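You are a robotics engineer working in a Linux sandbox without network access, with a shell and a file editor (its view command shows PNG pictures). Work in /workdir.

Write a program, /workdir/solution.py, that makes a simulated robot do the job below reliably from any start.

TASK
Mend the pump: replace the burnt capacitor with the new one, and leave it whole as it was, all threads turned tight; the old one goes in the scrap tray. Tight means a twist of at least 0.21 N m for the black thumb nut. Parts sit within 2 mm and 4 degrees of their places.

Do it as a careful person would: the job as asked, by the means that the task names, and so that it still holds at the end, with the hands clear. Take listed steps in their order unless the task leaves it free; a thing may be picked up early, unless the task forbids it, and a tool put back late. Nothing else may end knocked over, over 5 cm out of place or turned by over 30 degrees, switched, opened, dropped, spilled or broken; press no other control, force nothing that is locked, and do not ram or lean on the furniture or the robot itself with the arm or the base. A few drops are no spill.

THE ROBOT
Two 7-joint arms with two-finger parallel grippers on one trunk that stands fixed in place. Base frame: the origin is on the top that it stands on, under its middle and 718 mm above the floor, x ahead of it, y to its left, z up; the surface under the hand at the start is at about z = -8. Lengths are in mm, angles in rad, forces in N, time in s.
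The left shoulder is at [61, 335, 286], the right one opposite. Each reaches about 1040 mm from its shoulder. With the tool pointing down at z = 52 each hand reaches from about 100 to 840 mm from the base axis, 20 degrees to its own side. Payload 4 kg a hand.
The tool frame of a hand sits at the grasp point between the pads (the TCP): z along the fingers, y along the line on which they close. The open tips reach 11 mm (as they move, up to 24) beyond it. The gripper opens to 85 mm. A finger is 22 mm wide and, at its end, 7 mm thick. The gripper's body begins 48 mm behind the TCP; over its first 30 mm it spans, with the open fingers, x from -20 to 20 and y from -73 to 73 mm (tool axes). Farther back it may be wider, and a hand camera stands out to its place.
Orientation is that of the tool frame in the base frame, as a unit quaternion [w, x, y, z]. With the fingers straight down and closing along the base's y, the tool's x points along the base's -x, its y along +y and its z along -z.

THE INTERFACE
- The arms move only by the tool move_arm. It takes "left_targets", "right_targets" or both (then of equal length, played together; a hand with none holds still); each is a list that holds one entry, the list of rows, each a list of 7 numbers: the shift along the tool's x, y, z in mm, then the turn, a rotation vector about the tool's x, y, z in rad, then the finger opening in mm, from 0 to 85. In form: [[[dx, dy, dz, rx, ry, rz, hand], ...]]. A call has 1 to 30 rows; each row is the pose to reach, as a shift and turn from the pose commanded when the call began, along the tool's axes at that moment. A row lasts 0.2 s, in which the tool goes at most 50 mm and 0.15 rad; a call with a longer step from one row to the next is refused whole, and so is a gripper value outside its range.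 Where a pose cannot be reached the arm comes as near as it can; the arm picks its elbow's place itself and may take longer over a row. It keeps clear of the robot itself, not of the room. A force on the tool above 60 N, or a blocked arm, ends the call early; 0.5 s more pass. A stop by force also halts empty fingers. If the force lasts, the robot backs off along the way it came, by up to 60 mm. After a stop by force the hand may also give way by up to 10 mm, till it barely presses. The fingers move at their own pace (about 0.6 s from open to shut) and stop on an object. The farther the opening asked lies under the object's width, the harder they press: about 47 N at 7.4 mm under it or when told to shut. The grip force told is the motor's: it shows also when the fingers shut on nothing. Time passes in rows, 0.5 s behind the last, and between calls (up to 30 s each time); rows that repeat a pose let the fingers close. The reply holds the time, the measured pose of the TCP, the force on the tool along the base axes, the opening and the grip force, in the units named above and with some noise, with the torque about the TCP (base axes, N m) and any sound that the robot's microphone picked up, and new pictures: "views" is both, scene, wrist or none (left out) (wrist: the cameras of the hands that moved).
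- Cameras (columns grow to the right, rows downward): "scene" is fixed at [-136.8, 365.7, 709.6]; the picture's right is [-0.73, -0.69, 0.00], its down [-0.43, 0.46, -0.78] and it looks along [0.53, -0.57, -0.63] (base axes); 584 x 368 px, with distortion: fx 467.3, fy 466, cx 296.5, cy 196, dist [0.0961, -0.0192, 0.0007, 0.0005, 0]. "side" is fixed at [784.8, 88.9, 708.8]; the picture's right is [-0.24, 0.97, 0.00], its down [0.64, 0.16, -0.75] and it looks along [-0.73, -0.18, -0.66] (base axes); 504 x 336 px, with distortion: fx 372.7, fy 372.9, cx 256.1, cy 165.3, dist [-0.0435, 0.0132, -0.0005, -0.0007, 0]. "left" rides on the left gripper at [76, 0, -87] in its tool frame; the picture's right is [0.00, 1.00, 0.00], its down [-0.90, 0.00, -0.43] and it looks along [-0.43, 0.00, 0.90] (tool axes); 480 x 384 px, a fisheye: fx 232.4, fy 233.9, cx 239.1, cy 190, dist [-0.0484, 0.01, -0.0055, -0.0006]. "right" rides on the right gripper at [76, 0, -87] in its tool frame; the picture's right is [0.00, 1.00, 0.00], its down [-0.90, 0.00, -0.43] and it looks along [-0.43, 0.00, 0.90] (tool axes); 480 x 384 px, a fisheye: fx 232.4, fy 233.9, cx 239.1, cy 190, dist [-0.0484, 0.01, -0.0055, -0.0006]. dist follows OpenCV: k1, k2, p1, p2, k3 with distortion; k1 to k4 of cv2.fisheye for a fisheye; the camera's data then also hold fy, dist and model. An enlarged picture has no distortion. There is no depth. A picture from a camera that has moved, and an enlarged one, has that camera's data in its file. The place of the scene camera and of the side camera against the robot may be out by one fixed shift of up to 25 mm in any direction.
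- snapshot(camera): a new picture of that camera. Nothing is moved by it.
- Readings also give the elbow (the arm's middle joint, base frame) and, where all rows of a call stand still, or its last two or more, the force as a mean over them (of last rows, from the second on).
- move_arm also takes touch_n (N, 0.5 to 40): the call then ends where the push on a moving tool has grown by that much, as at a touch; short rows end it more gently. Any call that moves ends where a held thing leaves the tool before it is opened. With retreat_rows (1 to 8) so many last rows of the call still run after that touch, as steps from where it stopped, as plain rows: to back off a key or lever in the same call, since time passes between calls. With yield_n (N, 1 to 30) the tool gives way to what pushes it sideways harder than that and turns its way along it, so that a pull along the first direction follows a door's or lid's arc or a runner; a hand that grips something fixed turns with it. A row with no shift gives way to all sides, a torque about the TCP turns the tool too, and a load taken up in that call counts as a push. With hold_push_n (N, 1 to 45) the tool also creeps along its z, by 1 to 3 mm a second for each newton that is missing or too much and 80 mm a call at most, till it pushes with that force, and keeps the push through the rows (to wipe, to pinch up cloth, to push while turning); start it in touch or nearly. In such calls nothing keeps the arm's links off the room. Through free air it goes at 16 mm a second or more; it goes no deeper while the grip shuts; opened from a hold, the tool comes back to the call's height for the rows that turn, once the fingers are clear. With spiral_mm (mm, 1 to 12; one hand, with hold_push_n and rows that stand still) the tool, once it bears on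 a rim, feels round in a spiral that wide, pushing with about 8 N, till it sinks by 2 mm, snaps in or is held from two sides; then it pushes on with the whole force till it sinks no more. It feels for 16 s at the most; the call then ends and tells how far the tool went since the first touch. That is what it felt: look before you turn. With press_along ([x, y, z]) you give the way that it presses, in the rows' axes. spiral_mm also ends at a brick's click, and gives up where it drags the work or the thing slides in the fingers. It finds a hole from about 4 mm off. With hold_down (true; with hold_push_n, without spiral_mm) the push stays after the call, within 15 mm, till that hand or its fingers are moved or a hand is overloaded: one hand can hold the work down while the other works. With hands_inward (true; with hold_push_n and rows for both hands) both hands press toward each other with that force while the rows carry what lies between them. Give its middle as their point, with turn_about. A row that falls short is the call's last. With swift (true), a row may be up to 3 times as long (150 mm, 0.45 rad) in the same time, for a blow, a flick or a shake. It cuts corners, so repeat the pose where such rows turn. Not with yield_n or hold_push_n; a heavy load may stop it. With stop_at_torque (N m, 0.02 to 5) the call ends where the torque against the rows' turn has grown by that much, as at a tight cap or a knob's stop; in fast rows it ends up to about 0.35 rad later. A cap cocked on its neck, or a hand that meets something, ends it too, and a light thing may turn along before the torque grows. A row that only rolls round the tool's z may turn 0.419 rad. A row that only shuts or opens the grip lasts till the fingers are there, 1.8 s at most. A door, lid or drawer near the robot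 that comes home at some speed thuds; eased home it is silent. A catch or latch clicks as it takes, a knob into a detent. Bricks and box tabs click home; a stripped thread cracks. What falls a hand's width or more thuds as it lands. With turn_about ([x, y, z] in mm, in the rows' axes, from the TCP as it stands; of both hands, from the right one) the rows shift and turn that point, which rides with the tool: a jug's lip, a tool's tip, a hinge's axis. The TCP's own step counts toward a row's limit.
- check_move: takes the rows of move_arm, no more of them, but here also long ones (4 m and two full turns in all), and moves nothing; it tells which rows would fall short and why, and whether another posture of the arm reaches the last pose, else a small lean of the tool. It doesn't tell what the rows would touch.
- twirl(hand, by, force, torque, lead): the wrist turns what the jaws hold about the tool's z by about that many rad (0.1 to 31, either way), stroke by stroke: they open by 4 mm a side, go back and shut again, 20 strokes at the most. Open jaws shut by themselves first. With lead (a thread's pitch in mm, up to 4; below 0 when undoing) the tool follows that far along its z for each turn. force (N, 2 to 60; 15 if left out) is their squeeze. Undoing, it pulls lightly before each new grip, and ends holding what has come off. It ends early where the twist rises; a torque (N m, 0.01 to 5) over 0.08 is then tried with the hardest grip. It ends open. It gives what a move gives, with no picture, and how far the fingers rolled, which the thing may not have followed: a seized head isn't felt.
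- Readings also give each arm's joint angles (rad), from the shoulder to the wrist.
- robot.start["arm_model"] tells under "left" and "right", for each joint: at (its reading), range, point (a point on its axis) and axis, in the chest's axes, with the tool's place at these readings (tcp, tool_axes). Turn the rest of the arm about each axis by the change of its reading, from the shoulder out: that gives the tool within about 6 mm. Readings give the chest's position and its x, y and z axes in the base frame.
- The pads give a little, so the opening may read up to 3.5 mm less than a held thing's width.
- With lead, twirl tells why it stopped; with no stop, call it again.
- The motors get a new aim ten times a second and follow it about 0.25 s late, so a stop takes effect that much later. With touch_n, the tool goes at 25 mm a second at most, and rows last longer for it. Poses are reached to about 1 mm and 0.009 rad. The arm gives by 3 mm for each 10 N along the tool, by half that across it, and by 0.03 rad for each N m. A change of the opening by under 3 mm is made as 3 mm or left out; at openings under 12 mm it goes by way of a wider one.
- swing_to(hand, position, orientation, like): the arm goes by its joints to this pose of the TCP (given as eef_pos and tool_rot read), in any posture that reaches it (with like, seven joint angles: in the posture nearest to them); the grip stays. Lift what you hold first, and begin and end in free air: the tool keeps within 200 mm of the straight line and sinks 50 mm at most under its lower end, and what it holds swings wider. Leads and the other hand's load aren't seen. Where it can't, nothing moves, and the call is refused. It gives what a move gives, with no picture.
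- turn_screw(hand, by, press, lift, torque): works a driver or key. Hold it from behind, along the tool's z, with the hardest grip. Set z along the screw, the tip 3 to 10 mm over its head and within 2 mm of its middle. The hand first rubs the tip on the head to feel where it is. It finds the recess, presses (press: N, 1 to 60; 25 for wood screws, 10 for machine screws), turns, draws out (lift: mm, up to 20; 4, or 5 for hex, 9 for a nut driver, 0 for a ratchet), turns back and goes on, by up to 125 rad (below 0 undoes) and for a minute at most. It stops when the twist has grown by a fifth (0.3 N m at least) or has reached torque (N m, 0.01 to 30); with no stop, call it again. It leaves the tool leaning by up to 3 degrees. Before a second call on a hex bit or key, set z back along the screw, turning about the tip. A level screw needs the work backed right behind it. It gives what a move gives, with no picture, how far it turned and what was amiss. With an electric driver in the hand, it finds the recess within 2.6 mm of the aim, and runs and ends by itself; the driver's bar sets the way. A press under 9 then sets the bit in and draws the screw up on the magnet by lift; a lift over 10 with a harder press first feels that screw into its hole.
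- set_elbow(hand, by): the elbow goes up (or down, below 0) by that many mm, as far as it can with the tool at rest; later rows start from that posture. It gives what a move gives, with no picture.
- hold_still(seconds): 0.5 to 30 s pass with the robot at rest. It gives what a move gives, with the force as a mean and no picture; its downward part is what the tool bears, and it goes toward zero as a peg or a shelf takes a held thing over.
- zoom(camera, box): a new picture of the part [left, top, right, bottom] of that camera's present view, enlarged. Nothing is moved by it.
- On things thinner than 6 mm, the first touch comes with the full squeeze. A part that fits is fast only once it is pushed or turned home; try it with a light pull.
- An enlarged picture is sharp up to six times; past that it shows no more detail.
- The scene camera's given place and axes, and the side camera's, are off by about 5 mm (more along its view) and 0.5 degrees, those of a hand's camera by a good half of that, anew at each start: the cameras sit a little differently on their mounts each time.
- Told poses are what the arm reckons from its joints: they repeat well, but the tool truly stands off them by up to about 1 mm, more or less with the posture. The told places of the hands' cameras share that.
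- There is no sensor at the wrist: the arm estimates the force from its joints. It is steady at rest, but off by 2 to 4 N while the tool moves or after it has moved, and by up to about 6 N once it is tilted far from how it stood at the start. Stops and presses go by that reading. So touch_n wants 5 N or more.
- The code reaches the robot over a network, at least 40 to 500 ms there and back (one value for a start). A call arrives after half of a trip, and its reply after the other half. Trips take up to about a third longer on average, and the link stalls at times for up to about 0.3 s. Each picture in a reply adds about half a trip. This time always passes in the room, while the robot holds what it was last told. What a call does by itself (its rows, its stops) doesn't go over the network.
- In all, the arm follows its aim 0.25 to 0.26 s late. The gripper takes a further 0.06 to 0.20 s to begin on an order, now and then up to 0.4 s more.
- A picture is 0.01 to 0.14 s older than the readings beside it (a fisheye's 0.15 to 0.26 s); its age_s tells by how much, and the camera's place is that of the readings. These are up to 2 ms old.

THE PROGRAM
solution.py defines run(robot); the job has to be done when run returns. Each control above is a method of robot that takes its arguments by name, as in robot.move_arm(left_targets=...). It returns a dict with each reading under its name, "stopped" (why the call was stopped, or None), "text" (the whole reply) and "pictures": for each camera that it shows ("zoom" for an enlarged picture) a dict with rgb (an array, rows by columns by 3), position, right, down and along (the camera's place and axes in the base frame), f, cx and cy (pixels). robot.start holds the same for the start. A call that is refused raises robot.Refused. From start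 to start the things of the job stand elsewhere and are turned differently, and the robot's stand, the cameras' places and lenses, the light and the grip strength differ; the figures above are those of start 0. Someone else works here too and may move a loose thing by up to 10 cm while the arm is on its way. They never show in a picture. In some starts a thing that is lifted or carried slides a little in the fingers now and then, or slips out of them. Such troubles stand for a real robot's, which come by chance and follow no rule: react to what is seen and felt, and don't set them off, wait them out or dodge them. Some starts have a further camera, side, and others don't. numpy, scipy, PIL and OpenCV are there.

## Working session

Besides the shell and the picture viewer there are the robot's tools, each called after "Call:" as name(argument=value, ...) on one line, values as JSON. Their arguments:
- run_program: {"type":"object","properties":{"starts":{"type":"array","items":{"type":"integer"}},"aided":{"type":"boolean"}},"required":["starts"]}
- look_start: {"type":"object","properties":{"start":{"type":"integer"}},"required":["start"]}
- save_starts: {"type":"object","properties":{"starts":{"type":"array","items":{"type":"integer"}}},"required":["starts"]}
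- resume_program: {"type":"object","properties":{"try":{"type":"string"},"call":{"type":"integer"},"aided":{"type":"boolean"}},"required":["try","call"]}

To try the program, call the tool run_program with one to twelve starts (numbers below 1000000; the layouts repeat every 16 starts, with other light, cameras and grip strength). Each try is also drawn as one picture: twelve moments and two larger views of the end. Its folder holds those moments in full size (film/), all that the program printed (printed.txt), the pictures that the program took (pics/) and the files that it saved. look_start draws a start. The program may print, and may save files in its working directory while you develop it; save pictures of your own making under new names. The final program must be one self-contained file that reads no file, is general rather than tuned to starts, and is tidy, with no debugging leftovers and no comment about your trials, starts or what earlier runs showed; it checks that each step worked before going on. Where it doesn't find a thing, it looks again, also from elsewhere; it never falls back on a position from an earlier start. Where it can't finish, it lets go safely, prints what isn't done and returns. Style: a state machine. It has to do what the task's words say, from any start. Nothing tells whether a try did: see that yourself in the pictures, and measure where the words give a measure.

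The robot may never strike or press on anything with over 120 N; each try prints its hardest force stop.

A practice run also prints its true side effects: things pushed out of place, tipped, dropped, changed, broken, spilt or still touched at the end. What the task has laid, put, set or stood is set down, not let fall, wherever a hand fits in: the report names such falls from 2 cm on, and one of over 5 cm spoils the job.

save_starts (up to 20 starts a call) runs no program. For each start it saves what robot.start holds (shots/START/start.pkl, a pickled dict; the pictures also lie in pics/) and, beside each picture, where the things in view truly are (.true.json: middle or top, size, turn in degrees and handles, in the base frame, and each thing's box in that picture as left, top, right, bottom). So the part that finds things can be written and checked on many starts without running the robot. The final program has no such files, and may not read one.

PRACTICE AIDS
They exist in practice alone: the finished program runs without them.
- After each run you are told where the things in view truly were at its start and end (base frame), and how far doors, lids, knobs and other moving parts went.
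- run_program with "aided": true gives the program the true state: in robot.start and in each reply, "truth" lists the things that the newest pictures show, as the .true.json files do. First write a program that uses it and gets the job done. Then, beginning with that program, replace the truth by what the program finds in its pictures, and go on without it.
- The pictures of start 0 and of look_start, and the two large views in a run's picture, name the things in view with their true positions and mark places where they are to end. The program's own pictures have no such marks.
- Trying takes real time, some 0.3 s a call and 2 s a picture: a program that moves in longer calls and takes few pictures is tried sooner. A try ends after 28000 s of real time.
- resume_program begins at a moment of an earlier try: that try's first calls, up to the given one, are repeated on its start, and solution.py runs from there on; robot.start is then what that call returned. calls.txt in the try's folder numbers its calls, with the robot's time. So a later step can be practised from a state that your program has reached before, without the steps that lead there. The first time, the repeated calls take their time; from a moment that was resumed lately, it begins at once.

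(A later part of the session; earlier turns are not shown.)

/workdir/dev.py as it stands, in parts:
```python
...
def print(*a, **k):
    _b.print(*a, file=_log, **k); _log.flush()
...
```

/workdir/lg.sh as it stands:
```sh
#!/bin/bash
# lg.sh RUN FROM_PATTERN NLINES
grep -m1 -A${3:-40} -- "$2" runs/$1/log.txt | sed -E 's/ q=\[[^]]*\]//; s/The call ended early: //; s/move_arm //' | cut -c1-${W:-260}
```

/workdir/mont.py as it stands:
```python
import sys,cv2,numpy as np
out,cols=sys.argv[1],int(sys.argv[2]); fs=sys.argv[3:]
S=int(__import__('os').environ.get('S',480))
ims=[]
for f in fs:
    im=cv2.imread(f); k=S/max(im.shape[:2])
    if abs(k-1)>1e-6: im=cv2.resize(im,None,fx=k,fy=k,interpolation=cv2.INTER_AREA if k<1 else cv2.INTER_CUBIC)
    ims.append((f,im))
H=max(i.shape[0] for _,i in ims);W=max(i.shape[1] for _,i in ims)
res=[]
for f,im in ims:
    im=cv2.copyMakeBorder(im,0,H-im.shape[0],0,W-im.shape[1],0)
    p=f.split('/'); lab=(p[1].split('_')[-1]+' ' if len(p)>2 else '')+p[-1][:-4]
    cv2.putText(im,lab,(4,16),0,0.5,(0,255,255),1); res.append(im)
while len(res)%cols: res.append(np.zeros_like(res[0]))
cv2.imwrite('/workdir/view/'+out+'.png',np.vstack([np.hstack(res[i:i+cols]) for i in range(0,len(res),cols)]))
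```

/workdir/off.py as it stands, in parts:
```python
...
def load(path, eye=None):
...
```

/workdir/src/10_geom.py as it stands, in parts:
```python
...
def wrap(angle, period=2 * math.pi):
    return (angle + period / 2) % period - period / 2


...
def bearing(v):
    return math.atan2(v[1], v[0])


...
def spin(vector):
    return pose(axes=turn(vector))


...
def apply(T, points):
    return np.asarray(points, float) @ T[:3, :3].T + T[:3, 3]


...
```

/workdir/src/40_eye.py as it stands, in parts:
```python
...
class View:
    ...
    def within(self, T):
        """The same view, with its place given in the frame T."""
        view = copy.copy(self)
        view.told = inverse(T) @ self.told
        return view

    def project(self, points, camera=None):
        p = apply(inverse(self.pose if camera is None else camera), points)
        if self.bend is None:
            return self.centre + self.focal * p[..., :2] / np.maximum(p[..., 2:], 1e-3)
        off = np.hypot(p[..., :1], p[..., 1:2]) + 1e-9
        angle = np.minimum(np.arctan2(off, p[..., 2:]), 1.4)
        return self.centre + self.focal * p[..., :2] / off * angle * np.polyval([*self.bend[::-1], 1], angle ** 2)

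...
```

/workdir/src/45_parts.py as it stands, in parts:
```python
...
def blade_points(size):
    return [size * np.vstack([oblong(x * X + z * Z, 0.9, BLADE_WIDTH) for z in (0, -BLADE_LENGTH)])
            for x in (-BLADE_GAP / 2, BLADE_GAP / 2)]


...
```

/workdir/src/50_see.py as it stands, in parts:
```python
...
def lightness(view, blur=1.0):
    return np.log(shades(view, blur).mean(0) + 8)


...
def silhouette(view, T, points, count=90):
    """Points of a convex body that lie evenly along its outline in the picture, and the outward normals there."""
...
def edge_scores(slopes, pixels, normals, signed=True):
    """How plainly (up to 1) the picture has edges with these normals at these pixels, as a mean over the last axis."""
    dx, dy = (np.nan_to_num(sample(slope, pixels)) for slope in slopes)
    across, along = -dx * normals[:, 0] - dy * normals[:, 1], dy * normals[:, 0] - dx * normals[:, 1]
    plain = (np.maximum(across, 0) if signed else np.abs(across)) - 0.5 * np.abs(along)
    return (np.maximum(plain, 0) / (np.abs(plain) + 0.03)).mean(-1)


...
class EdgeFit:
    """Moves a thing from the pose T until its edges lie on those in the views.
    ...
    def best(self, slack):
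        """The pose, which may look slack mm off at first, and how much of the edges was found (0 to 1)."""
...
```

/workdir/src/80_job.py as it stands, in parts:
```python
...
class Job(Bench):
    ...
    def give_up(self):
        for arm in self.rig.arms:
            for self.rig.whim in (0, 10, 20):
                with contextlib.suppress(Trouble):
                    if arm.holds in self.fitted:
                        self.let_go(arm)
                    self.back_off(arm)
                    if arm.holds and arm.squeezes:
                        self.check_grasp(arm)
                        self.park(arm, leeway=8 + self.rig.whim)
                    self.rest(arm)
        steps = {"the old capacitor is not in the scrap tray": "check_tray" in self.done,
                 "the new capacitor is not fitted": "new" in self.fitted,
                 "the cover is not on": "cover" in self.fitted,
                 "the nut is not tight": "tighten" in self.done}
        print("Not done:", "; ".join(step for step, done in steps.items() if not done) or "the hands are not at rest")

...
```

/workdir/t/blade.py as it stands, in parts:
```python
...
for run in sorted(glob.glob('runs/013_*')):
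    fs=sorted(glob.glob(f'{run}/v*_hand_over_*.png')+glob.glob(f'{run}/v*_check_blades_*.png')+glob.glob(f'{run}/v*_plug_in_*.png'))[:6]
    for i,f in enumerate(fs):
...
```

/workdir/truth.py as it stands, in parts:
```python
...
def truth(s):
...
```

```bash
cd /workdir; export OMP_NUM_THREADS=1; python3 t/plug.py 015_start29 015_start31 015_start33 015_start38 015_start30 | cut -c1-330; for s in 29 31 33 38; do echo $s; sed -n '/== pick_new/,/== recover/p' runs/015_start$s/log.txt | grep -E "fit |blades|==" | cut -c1-150; done
```

```text
015_start29
   v154_hand_over_zr.png [207.13 295.78  75.19] yaw 76.8 tilt 90.0 | ([206.0, 296.0, 74.0], 84.0, 90) pump yaw -110.0
   v157_hand_over_zr.png [ 337.82 -184.31  167.86] yaw -176.4 tilt 58.3 | ([338.0, -184.0, 168.0], 3.0, 58) pump yaw -110.0
   v161_hand_over_zl.png [ 338.18 -182.93  168.2 ] yaw -175.7 tilt 55.0 | ([338.0, -184.0, 168.0], 3.0, 58) pump yaw -110.0
   v170_check_blades_zr.png [ 338.5  -184.02  168.98] yaw -97.9 tilt 56.0 | ([340.0, -184.0, 169.0], 77.0, 56) pump yaw -110.0
   v172_check_blades_zr.png [ 339.23 -183.73  169.03] yaw -22.8 tilt 56.1 | ([340.0, -184.0, 169.0], 155.0, 54) pump yaw -110.0
   v173_check_blades_zl.png [ 339.23 -183.73  169.03] yaw -22.8 tilt 56.1 | ([340.0, -184.0, 169.0], 155.0, 54) pump yaw -110.0
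   v176_plug_in_zl.png [240.78   7.5  225.35] yaw -109.8 tilt 0.3 | ([241.0, 8.0, 225.0], 82.0, 0) pump yaw -110.0
   pecks [(246.3, 58.4, 188.5), (246.3, 59.5, 189.1), (245.4, 58.4, 188.9), (247.1, 59.4, 189.0), (245.7, 59.7, 189.2), (246.3, 57.7, 187.9), (246.4, 61.2, 188.9), (246.9, 57.8, 188.1), (244.6, 59.2, 189.0), (248.0, 59.1, 188.9), (246.7, 60.6, 189.0), (245.3, 60.9, 188.8)] False
015_start31
   v157_hand_over_zl.png [253.7  139.04  70.76] yaw 85.0 tilt 90.0 | ([255.0, 139.0, 72.0], -99.0, 90) pump yaw -78.7
   v160_hand_over_zl.png [ 336.57 -211.02  168.66] yaw 28.2 tilt 39.9 | ([337.0, -209.0, 169.0], 28.0, 40) pump yaw -78.7
   v164_hand_over_zr.png [ 336.25 -210.71  169.15] yaw 27.8 tilt 40.0 | ([337.0, -209.0, 169.0], 28.0, 40) pump yaw -78.7
   v172_check_blades_zl.png [ 337.47 -209.09  168.95] yaw 61.4 tilt 39.9 | ([338.0, -208.0, 168.0], 61.0, 40) pump yaw -78.7
   v174_check_blades_zl.png [ 338.36 -208.16  168.67] yaw 7.9 tilt 39.9 | ([338.0, -207.0, 168.0], 7.0, 40) pump yaw -78.7
   v175_check_blades_zr.png [ 338.36 -208.16  168.67] yaw 7.9 tilt 39.9 | ([338.0, -207.0, 168.0], 7.0, 40) pump yaw -78.7
   v182_plug_in_zr.png [269.67 -87.21 219.94] yaw -78.9 tilt 0.2 | ([270.0, -88.0, 219.0], -79.0, 0) pump yaw -78.7
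   pecks [(258.2, -37.3, 179.3), (258.1, -37.5, 179.0), (258.3, -38.1, 179.0), (258.1, -37.7, 179.2), (256.3, -38.3, 181.8), (258.3, -37.1, 179.3), (256.4, -36.9, 181.8), (257.5, -39.3, 181.6), (258.4, -37.7, 179.2), (258.3, -36.2, 179.2), (257.2, -38.0, 181.7), (258.7, -38.8, 181.7)] False
015_start33
   v172_hand_over_zl.png [329.13 -88.09  70.57] yaw -98.2 tilt 90.3 | ([331.0, -88.0, 69.0], 0.0, 90) pump yaw -84.4
   v174_hand_over_zl.png [ 335.65 -111.64  172.9 ] yaw 157.2 tilt 39.8 | ([336.0, -112.0, 170.0], -21.0, 40) pump yaw -84.4
   v178_hand_over_zr.png [ 335.26 -111.92  173.27] yaw 157.4 tilt 40.1 | ([336.0, -112.0, 170.0], -21.0, 40) pump yaw -84.4
   v188_check_blades_zl.png [ 336.21 -111.73  168.9 ] yaw 95.6 tilt 39.4 | ([336.0, -111.0, 169.0], -82.0, 40) pump yaw -84.4
   v190_check_blades_zl.png [ 335.85 -111.13  168.64] yaw 157.1 tilt 39.4 | ([336.0, -111.0, 168.0], -21.0, 39) pump yaw -84.4
   v191_check_blades_zr.png [ 335.85 -111.13  168.64] yaw 157.1 tilt 39.4 | ([335.0, -111.0, 168.0], -21.0, 39) pump yaw -84.4
   v197_plug_in_zr.png [222.43  18.67 213.05] yaw -84.5 tilt 0.2 | ([223.0, 18.0, 213.0], 95.0, 1) pump yaw -84.4
   pecks [(219.8, 71.0, 173.7), (219.1, 70.6, 173.0), (219.3, 71.6, 173.1), (220.5, 70.2, 176.0), (219.1, 70.7, 176.0), (219.1, 69.7, 176.1), (219.3, 71.7, 173.9), (220.5, 71.5, 175.5), (219.0, 71.6, 173.0), (218.8, 71.1, 172.8), (219.0, 70.7, 172.9), (218.6, 70.5, 172.8)] False
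015_start38
   v174_hand_over_zl.png [271.05 -80.69  66.42] yaw -22.5 tilt 89.5 | ([270.0, -81.0, 66.0], 30.0, 90) pump yaw -104.9
   v177_hand_over_zl.png [ 340.08 -112.48  184.44] yaw 24.5 tilt 39.9 | ([338.0, -112.0, 184.0], -153.0, 40) pump yaw -104.9
   v180_hand_over_zr.png [ 339.74 -112.38  184.66] yaw 24.3 tilt 40.2 | ([338.0, -113.0, 184.0], -153.0, 40) pump yaw -104.9
   v188_check_blades_zl.png [ 338.83 -113.06  184.17] yaw 89.6 tilt 40.2 | ([338.0, -113.0, 184.0], -86.0, 40) pump yaw -104.9
   v190_check_blades_zl.png [ 338.73 -112.91  184.02] yaw 26.6 tilt 40.2 | ([339.0, -113.0, 184.0], -150.0, 41) pump yaw -104.9
   v191_check_blades_zr.png [ 338.73 -112.91  184.02] yaw 26.6 tilt 40.2 | ([339.0, -112.0, 184.0], -150.0, 41) pump yaw -104.9
   v198_plug_in_zr.png [145.16   9.67 262.8 ] yaw -104.9 tilt 0.2 | ([146.0, 10.0, 263.0], 82.0, 0) pump yaw -104.9
   pecks [(157.4, 62.0, 187.4), (156.9, 60.9, 185.7), (158.2, 61.3, 187.6), (157.0, 61.6, 185.7), (157.3, 63.4, 187.7), (156.7, 62.0, 185.4), (158.3, 62.2, 186.9), (158.3, 60.0, 187.5), (155.2, 61.2, 187.5), (157.0, 60.4, 187.7), (156.4, 62.2, 185.5), (158.5, 61.4, 187.1)] False
015_start30
   v155_hand_over_zr.png [339.74 172.41  72.65] yaw 73.9 tilt 90.2 | ([339.0, 173.0, 72.0], 49.0, 90) pump yaw -73.8
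   v157_hand_over_zr.png [338.57 111.7  167.18] yaw -133.1 tilt 41.4 | ([338.0, 113.0, 167.0], 46.0, 41) pump yaw -73.8
   v160_hand_over_zl.png [338.2  112.89 167.  ] yaw -132.9 tilt 41.5 | ([338.0, 113.0, 167.0], 47.0, 41) pump yaw -73.8
   v169_check_blades_zr.png [338.46 113.81 166.49] yaw -90.7 tilt 41.0 | ([339.0, 113.0, 167.0], 88.0, 41) pump yaw -73.8
   v171_check_blades_zr.png [338.8  113.61 166.77] yaw -26.4 tilt 41.0 | ([339.0, 113.0, 166.0], 153.0, 41) pump yaw -73.8
   v172_check_blades_zl.png [338.8  113.61 166.77] yaw -26.4 tilt 41.0 | ([339.0, 113.0, 166.0], 153.0, 41) pump yaw -73.8
   v179_plug_in_zl.png [ 211.07 -128.1   223.48] yaw 106.4 tilt 0.1 | ([211.0, -128.0, 224.0], -73.0, 0) pump yaw -73.8
   pecks [(217.1, -143.9, 186.7), (217.8, -146.8, 181.3), (218.0, -147.4, 180.9)] False
29
== pick_new #136 t=505.9 main=left size=1.004 table=-2.3 cpu=28
    fit new 1 found 0.71 moved [-0.49 -4.57  4.43] turned [-1.12  0.07  0.  ]
    blades 0.22 roll -88
    fit new 1 found 0.83 moved [-0.06 -0.25  0.58] turned [-0.16 -0.01 -0.  ]
    blades 0.73 roll -84
    fit new 1 found 0.81 moved [-0.71  0.48 -1.02] turned [0.06 0.15 0.  ]
    fit new 1 found 0.61 moved [ 0.16  1.32 -0.51] turned [-1.26  0.09  0.4 ]
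== hand_over #153 t=543.5 main=left size=1.004 table=-2.3 cpu=32
    blades 0.70 roll -83
    fit new 1 found 0.51 moved [-0.7  -0.26  1.71] turned [-3.35  0.55 -0.02]
    fit new 1 found 0.38 moved [ 0.38 -0.59  0.94] turned [1.17 0.02 0.  ]
== check_blades #166 t=565.9 main=left size=1.004 table=-2.3 cpu=34
  picture v170_check_blades_zr
  picture v172_check_blades_zr
  picture v173_check_blades_zl
    fit new 3 found 0.63 moved [-0.3   1.02  0.22] turned [ 1.91  0.64 -0.01]
    blades 0.39 roll -15
== plug_in #173 t=576.1 main=left size=1.004 table=-2.3 cpu=35
    fit socket 1 found 0.55 moved [-0.08  0.32  0.04] turned [ 0.   0.  -0.1]
    fit new 1 found 0.73 moved [-0.48  0.75  0.16] turned [0.34 0.13 0.  ]
== recover #233 t=663.1 main=left size=1.004 table=-2.3 cpu=37
31
== pick_new #136 t=462.5 main=right size=0.954 table=-0.6 cpu=19
    fit new 1 found 0.89 moved [ 3.86 -1.08  3.34] turned [-1.32  1.13  0.  ]
    blades 0.08 roll -7
    fit new 1 found 0.94 moved [-0.23 -0.05 -0.2 ] turned [-0.43  1.1   0.  ]
    blades 0.77 roll -68
    fit new 1 found 0.83 moved [-0.87 -0.59 -2.09] turned [-0.24 -0.11 -0.  ]
    fit new 1 found 0.68 moved [-0.01  0.67  0.81] turned [0.08 0.11 0.4 ]
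== hand_over #156 t=518.5 main=right size=0.954 table=-0.6 cpu=23
    blades 0.64 roll -56
    fit new 1 found 0.65 moved [-0.2  -0.27 -0.49] turned [ 0.07 -0.09 -0.15]
    fit new 1 found 0.65 moved [0.39 0.82 0.13] turned [-0.23  0.33 -0.  ]
== check_blades #169 t=546.2 main=right size=0.954 table=-0.6 cpu=25
  picture v172_check_blades_zl
  picture v174_check_blades_zl
  picture v175_check_blades_zr
    fit new 3 found 0.60 moved [ 0.09  0.1  -0.32] turned [ 0.02 -0.54  0.  ]
    blades 0.65 roll 0
== plug_in #175 t=555.1 main=right size=0.954 table=-0.6 cpu=27
    fit socket 1 found 0.72 moved [-0.33 -1.87  0.01] turned [-0.    0.   -0.07]
    fit new 1 found 0.69 moved [-1.04 -0.38  0.27] turned [-0.26  0.59 -0.  ]
== recover #240 t=683.4 main=right size=0.954 table=-0.6 cpu=29
33
== pick_new #136 t=422.8 main=right size=0.941 table=-4.7 cpu=16
    fit new 1 found 0.87 moved [ 4.42 -0.45 -1.28] turned [2.82 1.15 0.  ]
    blades 0.10 roll 79
    fit new 1 found 0.94 moved [-0.1   0.02  0.24] turned [ 0.07 -0.33 -0.  ]
    blades 0.57 roll 74
    fit new 1 found 0.85 moved [-0.12 -1.14 -0.26] turned [0.45 0.54 0.  ]
    fit new 1 found 0.80 moved [ 0.52 -0.41  0.4 ] turned [-0.03  0.07 -0.69]
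== relay_new #149 t=451.3 main=right size=0.941 table=-4.7 cpu=20
== pick_new #156 t=470.5 main=right size=0.941 table=-4.7 cpu=22
    fit new 1 found 0.90 moved [-1.84  1.    1.18] turned [-0.63 -0.14  0.  ]
    blades 0.71 roll 77
    fit new 1 found 0.74 moved [-0.08  0.04 -0.55] turned [-0.11  0.72 -0.  ]
    blades 0.13 roll -2
    fit new 1 found 0.84 moved [-0.35 -1.32  0.41] turned [-0.11 -0.04 -0.  ]
    fit new 1 found 0.64 moved [-0.26  0.01  0.71] turned [ 0.16 -0.13  0.04]
== hand_over #171 t=497.4 main=right size=0.941 table=-4.7 cpu=26
    blades 0.65 roll 62
    fit new 1 found 0.54 moved [-0.1  -0.28 -0.13] turned [-0.03 -0.23 -0.16]
    fit new 1 found 0.64 moved [ 1.08 -0.24 -3.27] turned [-0.12  0.15 -0.  ]
== check_blades #185 t=518.5 main=right size=0.941 table=-4.7 cpu=28
  picture v188_check_blades_zl
  picture v190_check_blades_zl
  picture v191_check_blades_zr
    fit new 3 found 0.45 moved [-0.28 -0.19  0.46] turned [-0.44 -0.28 -0.  ]
    blades 0.33 roll 2
== plug_in #191 t=524.8 main=right size=0.941 table=-4.7 cpu=30
    fit socket 1 found 0.68 moved [-0.09 -0.23  0.02] turned [-0.    0.   -0.07]
    fit new 1 found 0.71 moved [-0.02  0.53  0.32] turned [0.42 0.63 0.01]
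== recover #258 t=621.7 main=right size=0.941 table=-4.7 cpu=32
38
== pick_new #137 t=437.4 main=right size=1.024 table=-6.2 cpu=14
    fit new 1 found 0.68 moved [ 2.4  -2.26 -1.23] turned [-1.77  0.86  0.  ]
    blades 0.15 roll -5
    fit new 1 found 0.78 moved [-0.03 -0.04  0.05] turned [ 0.1   0.75 -0.  ]
    blades 0.66 roll -53
    fit new 1 found 0.84 moved [-1.12  0.49 -0.59] turned [ 0.29  0.11 -0.  ]
    fit new 1 found 0.62 moved [ 0.   -0.24  0.23] turned [-0.17 -0.08 -0.31]
== relay_new #151 t=466.0 main=right size=1.024 table=-6.2 cpu=18
== pick_new #157 t=480.7 main=right size=1.024 table=-6.2 cpu=20
    fit new 1 found 0.94 moved [ 1.38  1.7  -0.71] turned [ 0.19  0.26 -0.  ]
    blades 0.45 roll -66
    fit new 1 found 0.89 moved [0.15 0.09 0.48] turned [ 0.05  0.12 -0.  ]
    blades 0.20 roll -19
    fit new 1 found 0.84 moved [-0.22 -1.25 -0.45] turned [ 0.07  0.02 -0.  ]
    fit new 1 found 0.63 moved [-0.26  0.8   0.54] turned [0.45 0.23 0.37]
== hand_over #173 t=514.2 main=right size=1.024 table=-6.2 cpu=24
    blades 0.63 roll -60
    fit new 1 found 0.66 moved [ 0.07  0.02 -0.51] turned [ 0.24 -0.18  0.03]
    fit new 1 found 0.61 moved [-1.66 -1.19 -0.08] turned [-0.3  -0.25  0.  ]
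== check_blades #185 t=533.1 main=right size=1.024 table=-6.2 cpu=26
  picture v188_check_blades_zl
  picture v190_check_blades_zl
  picture v191_check_blades_zr
    fit new 3 found 0.63 moved [-0.36  0.46  0.55] turned [0.4  0.18 0.  ]
    blades 0.39 roll -3
== plug_in #191 t=538.9 main=right size=1.024 table=-6.2 cpu=28
    fit socket 1 found 0.57 moved [-0.21 -0.15  0.03] turned [ 0.    0.   -0.08]
    fit new 1 found 0.68 moved [0.   0.37 0.03] turned [0.08 0.08 0.  ]
== recover #252 t=626.6 main=right size=1.024 table=-6.2 cpu=30
```

View /workdir/view/a.png

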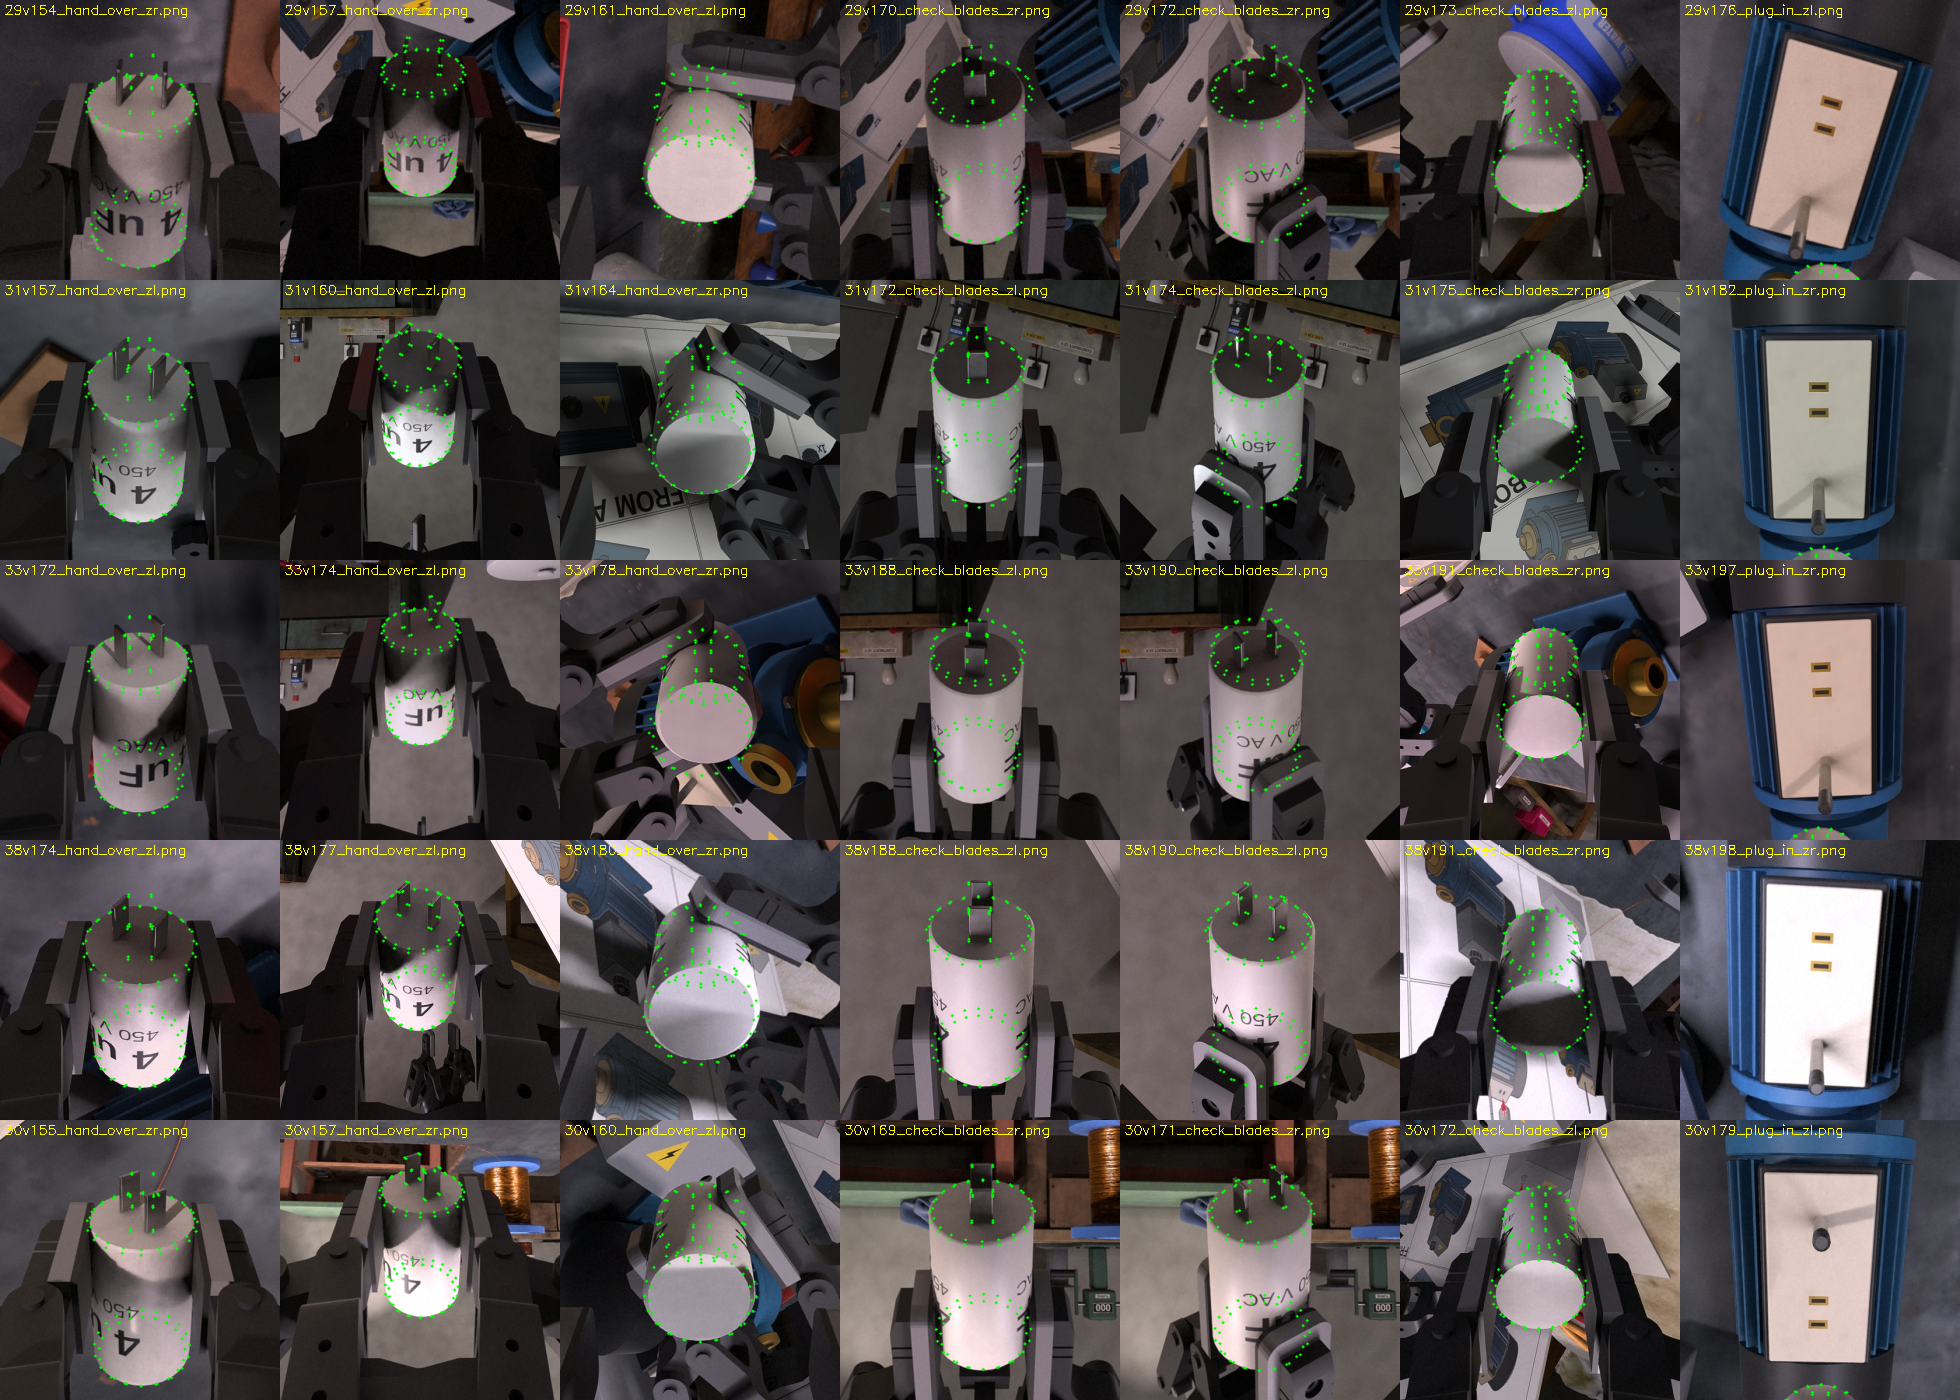

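```bash
cd /workdir; cat > t/bl3.py <<'EOF'
import sys; sys.path.insert(0,'/workdir')
from off import *
def curve(view,T,size,w,step,blur=1.0):
    rolls, shifts = np.radians(np.arange(-90, 90)), np.mgrid[-w:w+.1:step, -w:w+.1:step].reshape(2, -1).T
    slopes = np.gradient(lightness(view, blur))[::-1]; sc=[]
    for roll in rolls:
        rolled = T @ spin(roll * Z)
        points, normals = map(np.vstack, zip(*(silhouette(view, rolled, blade, 40) for blade in blade_points(size))))
        sc.append(edge_scores(slopes, view.project(apply(rolled, points)) + shifts[:, None], normals, False).max())
    return ndimage.gaussian_filter1d(np.array(sc),1.0,mode='wrap')
for run in sys.argv[1:]:
    fs=sorted(glob.glob(f'{run}/v*_check_blades_*.png')); ps=sorted(glob.glob(f'{run}/v*_plug_in_*.png'))
    for i in range(0,min(len(fs),9),3):
        a,b,o=[load(f) for f in fs[i:i+3]]; p=load([x for x in ps if x>fs[i]][0])
        views=[v.within(v.other_tool) for v in (a,b)]
        G,found=EdgeFit('new',[o.within(o.tool),*views],o.grasp,o.size,[3,1.5,3,.04,.12,1e-4],np.eye(4)).best(7)
        err=math.degrees(wrap(bearing((p.tool@G)[:3,0])-math.radians(p.truth['new capacitor']['yaw']),math.pi))
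        out=f'{run[-2:]} {i} found {found:.2f} prior {err:5.1f} |'
        for w,step in ((1.5,.75),(8,1)):
            cs=[curve(v,G,o.size,w,step) for v in views]
            out+=''.join(f' {err+c.argmax()-90:5.1f} ({c.max():.2f})' for c in (*cs,np.mean(cs,0)))+' |'
        cs=[curve(v,EdgeFit('new',[v],G,o.size,[2,2,2,1e-4,1e-4,1e-4]).best(3)[0],o.size,3,.75) for v in views]
        out+=''.join(f' {err+c.argmax()-90:5.1f} ({c.max():.2f})' for c in (*cs,np.mean(cs,0)))
        print(out,flush=True)
EOF
export OMP_NUM_THREADS=1; (python3 t/bl3.py runs/015_start{29,30,31,32,34} > /tmp/d1 & python3 t/bl3.py runs/015_start{33,35,37,38,40} > /tmp/d2; wait); cat /tmp/d1 /tmp/d2
```

```text
29 0 found 0.62 prior   3.2 |  -9.8 (0.49) -30.8 (0.41) -10.8 (0.40) |   1.2 (0.65)   0.2 (0.67)   0.2 (0.66) |   1.2 (0.66)   0.2 (0.66)   0.2 (0.66)
29 3 found 0.57 prior  -4.3 |  -7.3 (0.41)  -2.3 (0.63)  -3.3 (0.50) |   3.7 (0.61)  -2.3 (0.62)  -0.3 (0.59) |   2.7 (0.63)  -2.3 (0.63)  -0.3 (0.61)
29 6 found 0.60 prior  -3.2 |  -9.2 (0.49)  -2.2 (0.58)  -8.2 (0.50) |  -1.2 (0.70)  -2.2 (0.58)  -1.2 (0.64) |   0.8 (0.72)  -2.2 (0.58)  -0.2 (0.64)
30 0 found 0.57 prior   0.4 |  -1.6 (0.68)   0.4 (0.73)  -0.6 (0.70) |  -0.6 (0.68)   0.4 (0.72)  -0.6 (0.70) |  -0.6 (0.69)   0.4 (0.73)  -0.6 (0.71)
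31 0 found 0.59 prior   0.1 |   1.1 (0.75)   1.1 (0.66)   1.1 (0.71) |   1.1 (0.76)   0.1 (0.69)   1.1 (0.72) |   1.1 (0.76)   0.1 (0.69)   0.1 (0.72)
31 3 found 0.65 prior   0.2 |   1.2 (0.43)  -1.8 (0.52)   0.2 (0.47) |   1.2 (0.72)   1.2 (0.67)   1.2 (0.70) |   1.2 (0.74)   1.2 (0.67)   1.2 (0.71)
32 0 found 0.61 prior  -0.6 |  -1.6 (0.68)  -0.6 (0.72)  -1.6 (0.70) |  -1.6 (0.68)  -0.6 (0.72)  -0.6 (0.70) |  -1.6 (0.68)  -0.6 (0.73)  -1.6 (0.71)
34 0 found 0.49 prior   0.5 |  -0.5 (0.63)  -0.5 (0.63)  -0.5 (0.63) |  -0.5 (0.73)  -0.5 (0.71)  -0.5 (0.72) |  -0.5 (0.73)  -1.5 (0.71)  -0.5 (0.72)
33 0 found 0.45 prior  -1.5 |  -2.5 (0.34)  29.5 (0.45)   0.5 (0.33) |   1.5 (0.51)   1.5 (0.48)   1.5 (0.50) |   1.5 (0.70)  -1.5 (0.65)   1.5 (0.67)
33 3 found 0.68 prior  -0.3 | -30.3 (0.40)  24.7 (0.44)  23.7 (0.41) |  28.7 (0.51)  27.7 (0.49)  28.7 (0.49) |  -0.3 (0.65)   0.7 (0.62)  -0.3 (0.63)
33 6 found 0.70 prior  22.8 |  22.8 (0.53) -31.2 (0.39)  22.8 (0.45) |  23.8 (0.54) -28.2 (0.50)  -7.2 (0.49) |  -0.2 (0.74)  -0.2 (0.70)  -0.2 (0.72)
35 0 found 0.48 prior   0.7 |  -0.3 (0.67)  -4.3 (0.57)  -0.3 (0.60) |   0.7 (0.67)  -0.3 (0.68)  -0.3 (0.68) |  -0.3 (0.69)  -0.3 (0.70)  -0.3 (0.70)
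37 0 found 0.50 prior   1.6 |   0.6 (0.63)  -0.4 (0.69)   0.6 (0.66) |   0.6 (0.66)   0.6 (0.71)   0.6 (0.68) |   1.6 (0.64)   0.6 (0.71)   0.6 (0.67)
38 0 found 0.63 prior  -3.9 |  -6.9 (0.47)   6.1 (0.36)  -6.9 (0.39) |   0.1 (0.67)  -0.9 (0.69)  -0.9 (0.67) |   0.1 (0.67)  -0.9 (0.70)   0.1 (0.68)
38 3 found 0.62 prior  -7.0 |  -6.0 (0.55) -27.0 (0.33)  -7.0 (0.38) |   0.0 (0.70)  -1.0 (0.65)   0.0 (0.67) |   1.0 (0.70)  -1.0 (0.68)   0.0 (0.68)
38 6 found 0.62 prior  -8.0 | -10.0 (0.49) -27.0 (0.32) -10.0 (0.35) |  -1.0 (0.71)  -2.0 (0.62)  -1.0 (0.66) |  -0.0 (0.70)  -2.0 (0.69)  -1.0 (0.69)
40 0 found 0.50 prior  -1.5 |  -1.5 (0.63)  -5.5 (0.61)  -1.5 (0.62) |  -0.5 (0.69)  -1.5 (0.65)  -0.5 (0.67) |  -0.5 (0.67)  -1.5 (0.65)  -0.5 (0.66)
```

```bash
cd /workdir; W=230 ./lg.sh 015_start28 "== pick_new" 90 | grep -v "swing_to"; S=330 python3 mont.py a 5 runs/015_start28/v*_pick_new*.png runs/015_start28/v*_hand_over*.png runs/015_start28/v*_recover*.png
```

```text
== pick_new #132 t=357.8 main=left size=0.983 table=0.3 cpu=16
  #133 left n=14  t=362.5 p=[455.6, 98.8, 418.7] F=[-2.5, 0.4, -2.0] M=[-0.18, -0.14, -0.05] w=85.1/0.0 
  #134 left n=13  t=365.7 p=[386.4, 559.1, 420.5] F=[-0.1, -0.1, -3.0] M=[0.07, -0.03, -0.04] w=85.1/0.1 
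  #135 right n=13  t=369.1 p=[462.1, -106.8, 298.4] F=[-1.3, 0.1, 0.3] M=[0.03, -0.19, -0.03] w=84.7/0.0 
  #136 right n=13  t=373.0 p=[140.4, 161.9, 63.1] F=[-0.6, 1.6, 0.7] M=[-0.26, 0.0, 0.15] w=84.7/0.0 
  picture v137_pick_new_zr
    fit new 1 found 0.48 moved [ 5.56 -7.77 11.53] turned [ 1.13 -7.92  0.  ]
    blades 0.10 roll 2
    fit new 1 found 0.92 moved [ 0.46 -0.88  0.14] turned [0.47 2.65 0.  ]
    blades 0.15 roll 5
  #138 right n=11  t=378.2 p=[147.3, 159.1, 60.8] F=[-0.6, 1.7, -0.4] M=[-0.16, -0.19, -0.05] w=43.1/0.1 
  #139 right n=11  t=381.0 p=[153.4, 157.5, 73.4] F=[-0.6, 1.0, -0.2] M=[-0.07, -0.07, 0.14] w=43.1/0.1 
  picture v140_pick_new_zr
    fit new 1 found 0.30 moved [ 4.07  2.17 -0.59] turned [ 1.47 -0.1   0.  ]
  #141 right n=1  t=382.5 p=[157.4, 159.5, 57.6] F=[0.0, -0.2, 1.3] M=[0.1, -0.2, 0.01] w=43.1/0.2 
  #142 right n=1  t=383.3 p=[157.4, 159.3, 57.4] F=[-0.7, 0.5, 0.6] M=[0.0, -0.29, 0.05] w=43.1/0.1 
  #143 right n=2  t=384.4 p=[156.6, 159.7, 73.6] F=[1.2, 1.3, -0.3] M=[-0.14, 0.19, 0.07] w=43.1/0.0 
  #144 right n=10 {'touch_n': 10.0} t=387.0 p=[157.8, 159.1, 28.5] F=[-1.9, 0.5, 0.2] M=[-0.36, -0.13, 0.0] w=43.1/0.0 
  #145 right n=1  t=388.2 p=[157.9, 159.2, 28.7] F=[-0.9, 0.8, 1.8] M=[-0.39, -0.03, 0.03] w=29.3/47.1 
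  #146 right n=4  t=389.7 p=[157.9, 158.7, 89.1] F=[-1.1, 1.6, -1.2] M=[-0.18, -0.19, -0.07] w=28.8/46.9 
  picture v147_pick_new_zr
    fit new 1 found 0.31 moved [ 1.48  1.53 -1.91] turned [ 0.85 -2.19  0.83]
   place new [151.55 169.81  14.34] x [-0.08  0.16  0.98] z [ 0.47 -0.86  0.18]
== hand_over #147 t=389.7 main=left size=0.983 table=0.3 cpu=20
  picture v148_hand_over_zr
    blades 0.29 roll -12
!! TROUBLE hand_over the capacitor's blades are not to be seen ['hand_over', 'read_blades']
hand_over: the capacitor's blades are not to be seen
== recover #148 t=389.7 main=left size=0.983 table=0.3 cpu=20
  picture v149_recover_zr
    fit new 1 found 0.29 moved [ 1.64  1.47 -1.74] turned [ 0.76 -2.32  0.78]
  #151 right n=9  t=397.6 p=[47.7, 153.7, 71.7] F=[-1.3, 0.8, -0.1] M=[-0.06, -0.24, -0.01] w=28.8/46.7 
  #152 right n=6 {'touch_n': 10.0} t=399.4 p=[47.0, 153.2, 41.6] F=[0.2, 0.6, 0.2] M=[-0.12, 0.05, -0.01] w=28.8/47.1 
  #153 right n=27 {'touch_n': 7.0} t=401.1 p=[47.0, 153.3, 40.4] F=[0.0, 0.4, 0.7] M=[-0.07, 0.01, 0.05] w=28.8/47.4 stopped in row 6 (right hand): the force on the tool changed by as much as was asked; the commanded pose now lies
  #154 right n=1  t=402.1 p=[46.9, 153.3, 40.4] F=[0.1, 0.4, 0.5] M=[-0.09, 0.03, 0.03] w=41.1/0.1 
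  #155 right n=2  t=403.8 p=[46.9, 153.7, 90.0] F=[0.7, 0.2, 1.4] M=[-0.03, 0.06, 0.04] w=41.1/0.1 
   place new [ 32.25 152.83  28.51] x [-0.    0.01  1.  ] z [ 1. -0.  0.]
== pick_new #155 t=403.8 main=left size=0.983 table=0.3 cpu=21
  #156 right n=2  t=405.6 p=[69.4, 152.9, 98.0] F=[-0.7, 0.2, -0.5] M=[-0.11, -0.15, -0.13] w=85.1/0.1 
  picture v157_pick_new_zr
    fit new 1 found 0.45 moved [ -1.03   7.57 -11.5 ] turned [-2.28 -1.68  0.  ]
    blades 0.63 roll -33
    fit new 1 found 0.72 moved [ 1.    0.12 -2.27] turned [-0.03 -0.58  0.  ]
    blades 0.12 roll -27
  #158 right n=10  t=410.4 p=[182.1, 26.1, 319.0] F=[-0.2, 2.7, 0.5] M=[-0.39, 0.05, -0.22] w=43.6/0.1 
  #159 right n=9  t=413.6 p=[191.4, -5.3, 351.2] F=[-0.1, -0.8, 0.2] M=[-0.03, 0.07, 0.01] w=43.6/0.0 
  #160 right n=9  t=416.0 p=[67.0, 159.1, 85.4] F=[-1.3, 1.2, 0.2] M=[-0.06, -0.21, -0.03] w=43.6/0.0 
  picture v161_pick_new_zr
    fit new 1 found 0.71 moved [0.25 0.14 1.05] turned [-0.09  0.55 -0.  ]
  #162 right n=1  t=417.4 p=[67.9, 159.3, 71.8] F=[-0.1, 0.6, 0.8] M=[0.04, 0.13, 0.13] w=43.6/0.0 
  #163 right n=1  t=418.2 p=[67.8, 159.5, 72.0] F=[-0.1, 0.6, 0.8] M=[0.03, 0.12, 0.13] w=43.6/0.1 
  #164 right n=10 {'touch_n': 10.0} t=420.8 p=[68.6, 159.1, 26.4] F=[-1.1, 1.4, 0.1] M=[-0.21, -0.29, 0.03] w=43.6/0.0 
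  #165 right n=1  t=422.0 p=[68.1, 159.0, 26.8] F=[-1.0, -0.3, 1.4] M=[0.01, -0.2, -0.03] w=28.4/46.7 
  #166 right n=4  t=424.1 p=[67.8, 159.7, 85.2] F=[-0.6, 1.1, -1.2] M=[-0.15, -0.07, 0.09] w=28.4/47.0 
  picture v167_pick_new_zr
    fit new 1 found 0.63 moved [-1.74  0.21  3.9 ] turned [-0.05 -8.95  0.12]
   place new [ 79.89 158.67  14.46] x [ 0.03 -0.    1.  ] z [-1.    0.04  0.03]
== hand_over #167 t=424.1 main=left size=0.983 table=0.3 cpu=24
  picture v168_hand_over_zr
    blades 0.06 roll -19
!! TROUBLE hand_over the capacitor's blades are not to be seen ['hand_over', 'read_blades']
hand_over: the capacitor's blades are not to be seen
== recover #168 t=424.1 main=left size=0.983 table=0.3 cpu=25
  picture v169_recover_zr
    fit new 1 found 0.66 moved [-0.28 -0.12  0.23] turned [ 0.03  0.22 -0.02]
== relay_new #169 t=424.1 main=left size=0.983 table=0.3 cpu=25
!! TROUBLE relay_new the right hand finds no room there ['relay_new', 'ranked']
relay_new: the right hand finds no room there
== recover #169 t=424.1 main=left size=0.983 table=0.3 cpu=28
  picture v170_recover_zr
    fit new 1 found 0.65 moved [0.05 0.02 0.14] turned [-0.02  0.05  0.05]
== relay_new #170 t=424.1 main=left size=0.983 table=0.3 cpu=29
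!! TROUBLE relay_new the right hand finds no room there ['relay_new', 'ranked']
relay_new: the right hand finds no room there
== recover #170 t=424.1 main=left size=0.983 table=0.3 cpu=31
  picture v171_recover_zr
    fit new 1 found 0.66 moved [ 0.08  0.07 -0.02] turned [-0.09  0.    0.04]
== relay_new #171 t=424.1 main=left size=0.983 table=0.3 cpu=32
!! TROUBLE relay_new the right hand finds no room there ['relay_new', 'ranked']
relay_new: the right hand finds no room there
== recover #171 t=424.1 main=left size=0.983 table=0.3 cpu=34
  picture v172_recover_zr
    fit new 1 found 0.64 moved [-0.1  -0.01 -0.03] turned [ 0.02 -0.03  0.04]
== relay_new #172 t=424.1 main=left size=0.983 table=0.3 cpu=35
!! TROUBLE relay_new the right hand finds no room there ['relay_new', 'ranked']
relay_new: the right hand finds no room there
== recover #172 t=424.1 main=left size=0.983 table=0.3 cpu=38
  picture v173_recover_zr
    fit new 1 found 0.66 moved [-0.   -0.    0.01] turned [0.01 0.02 0.01]
== relay_new #173 t=424.1 main=left size=0.983 table=0.3 cpu=38
```

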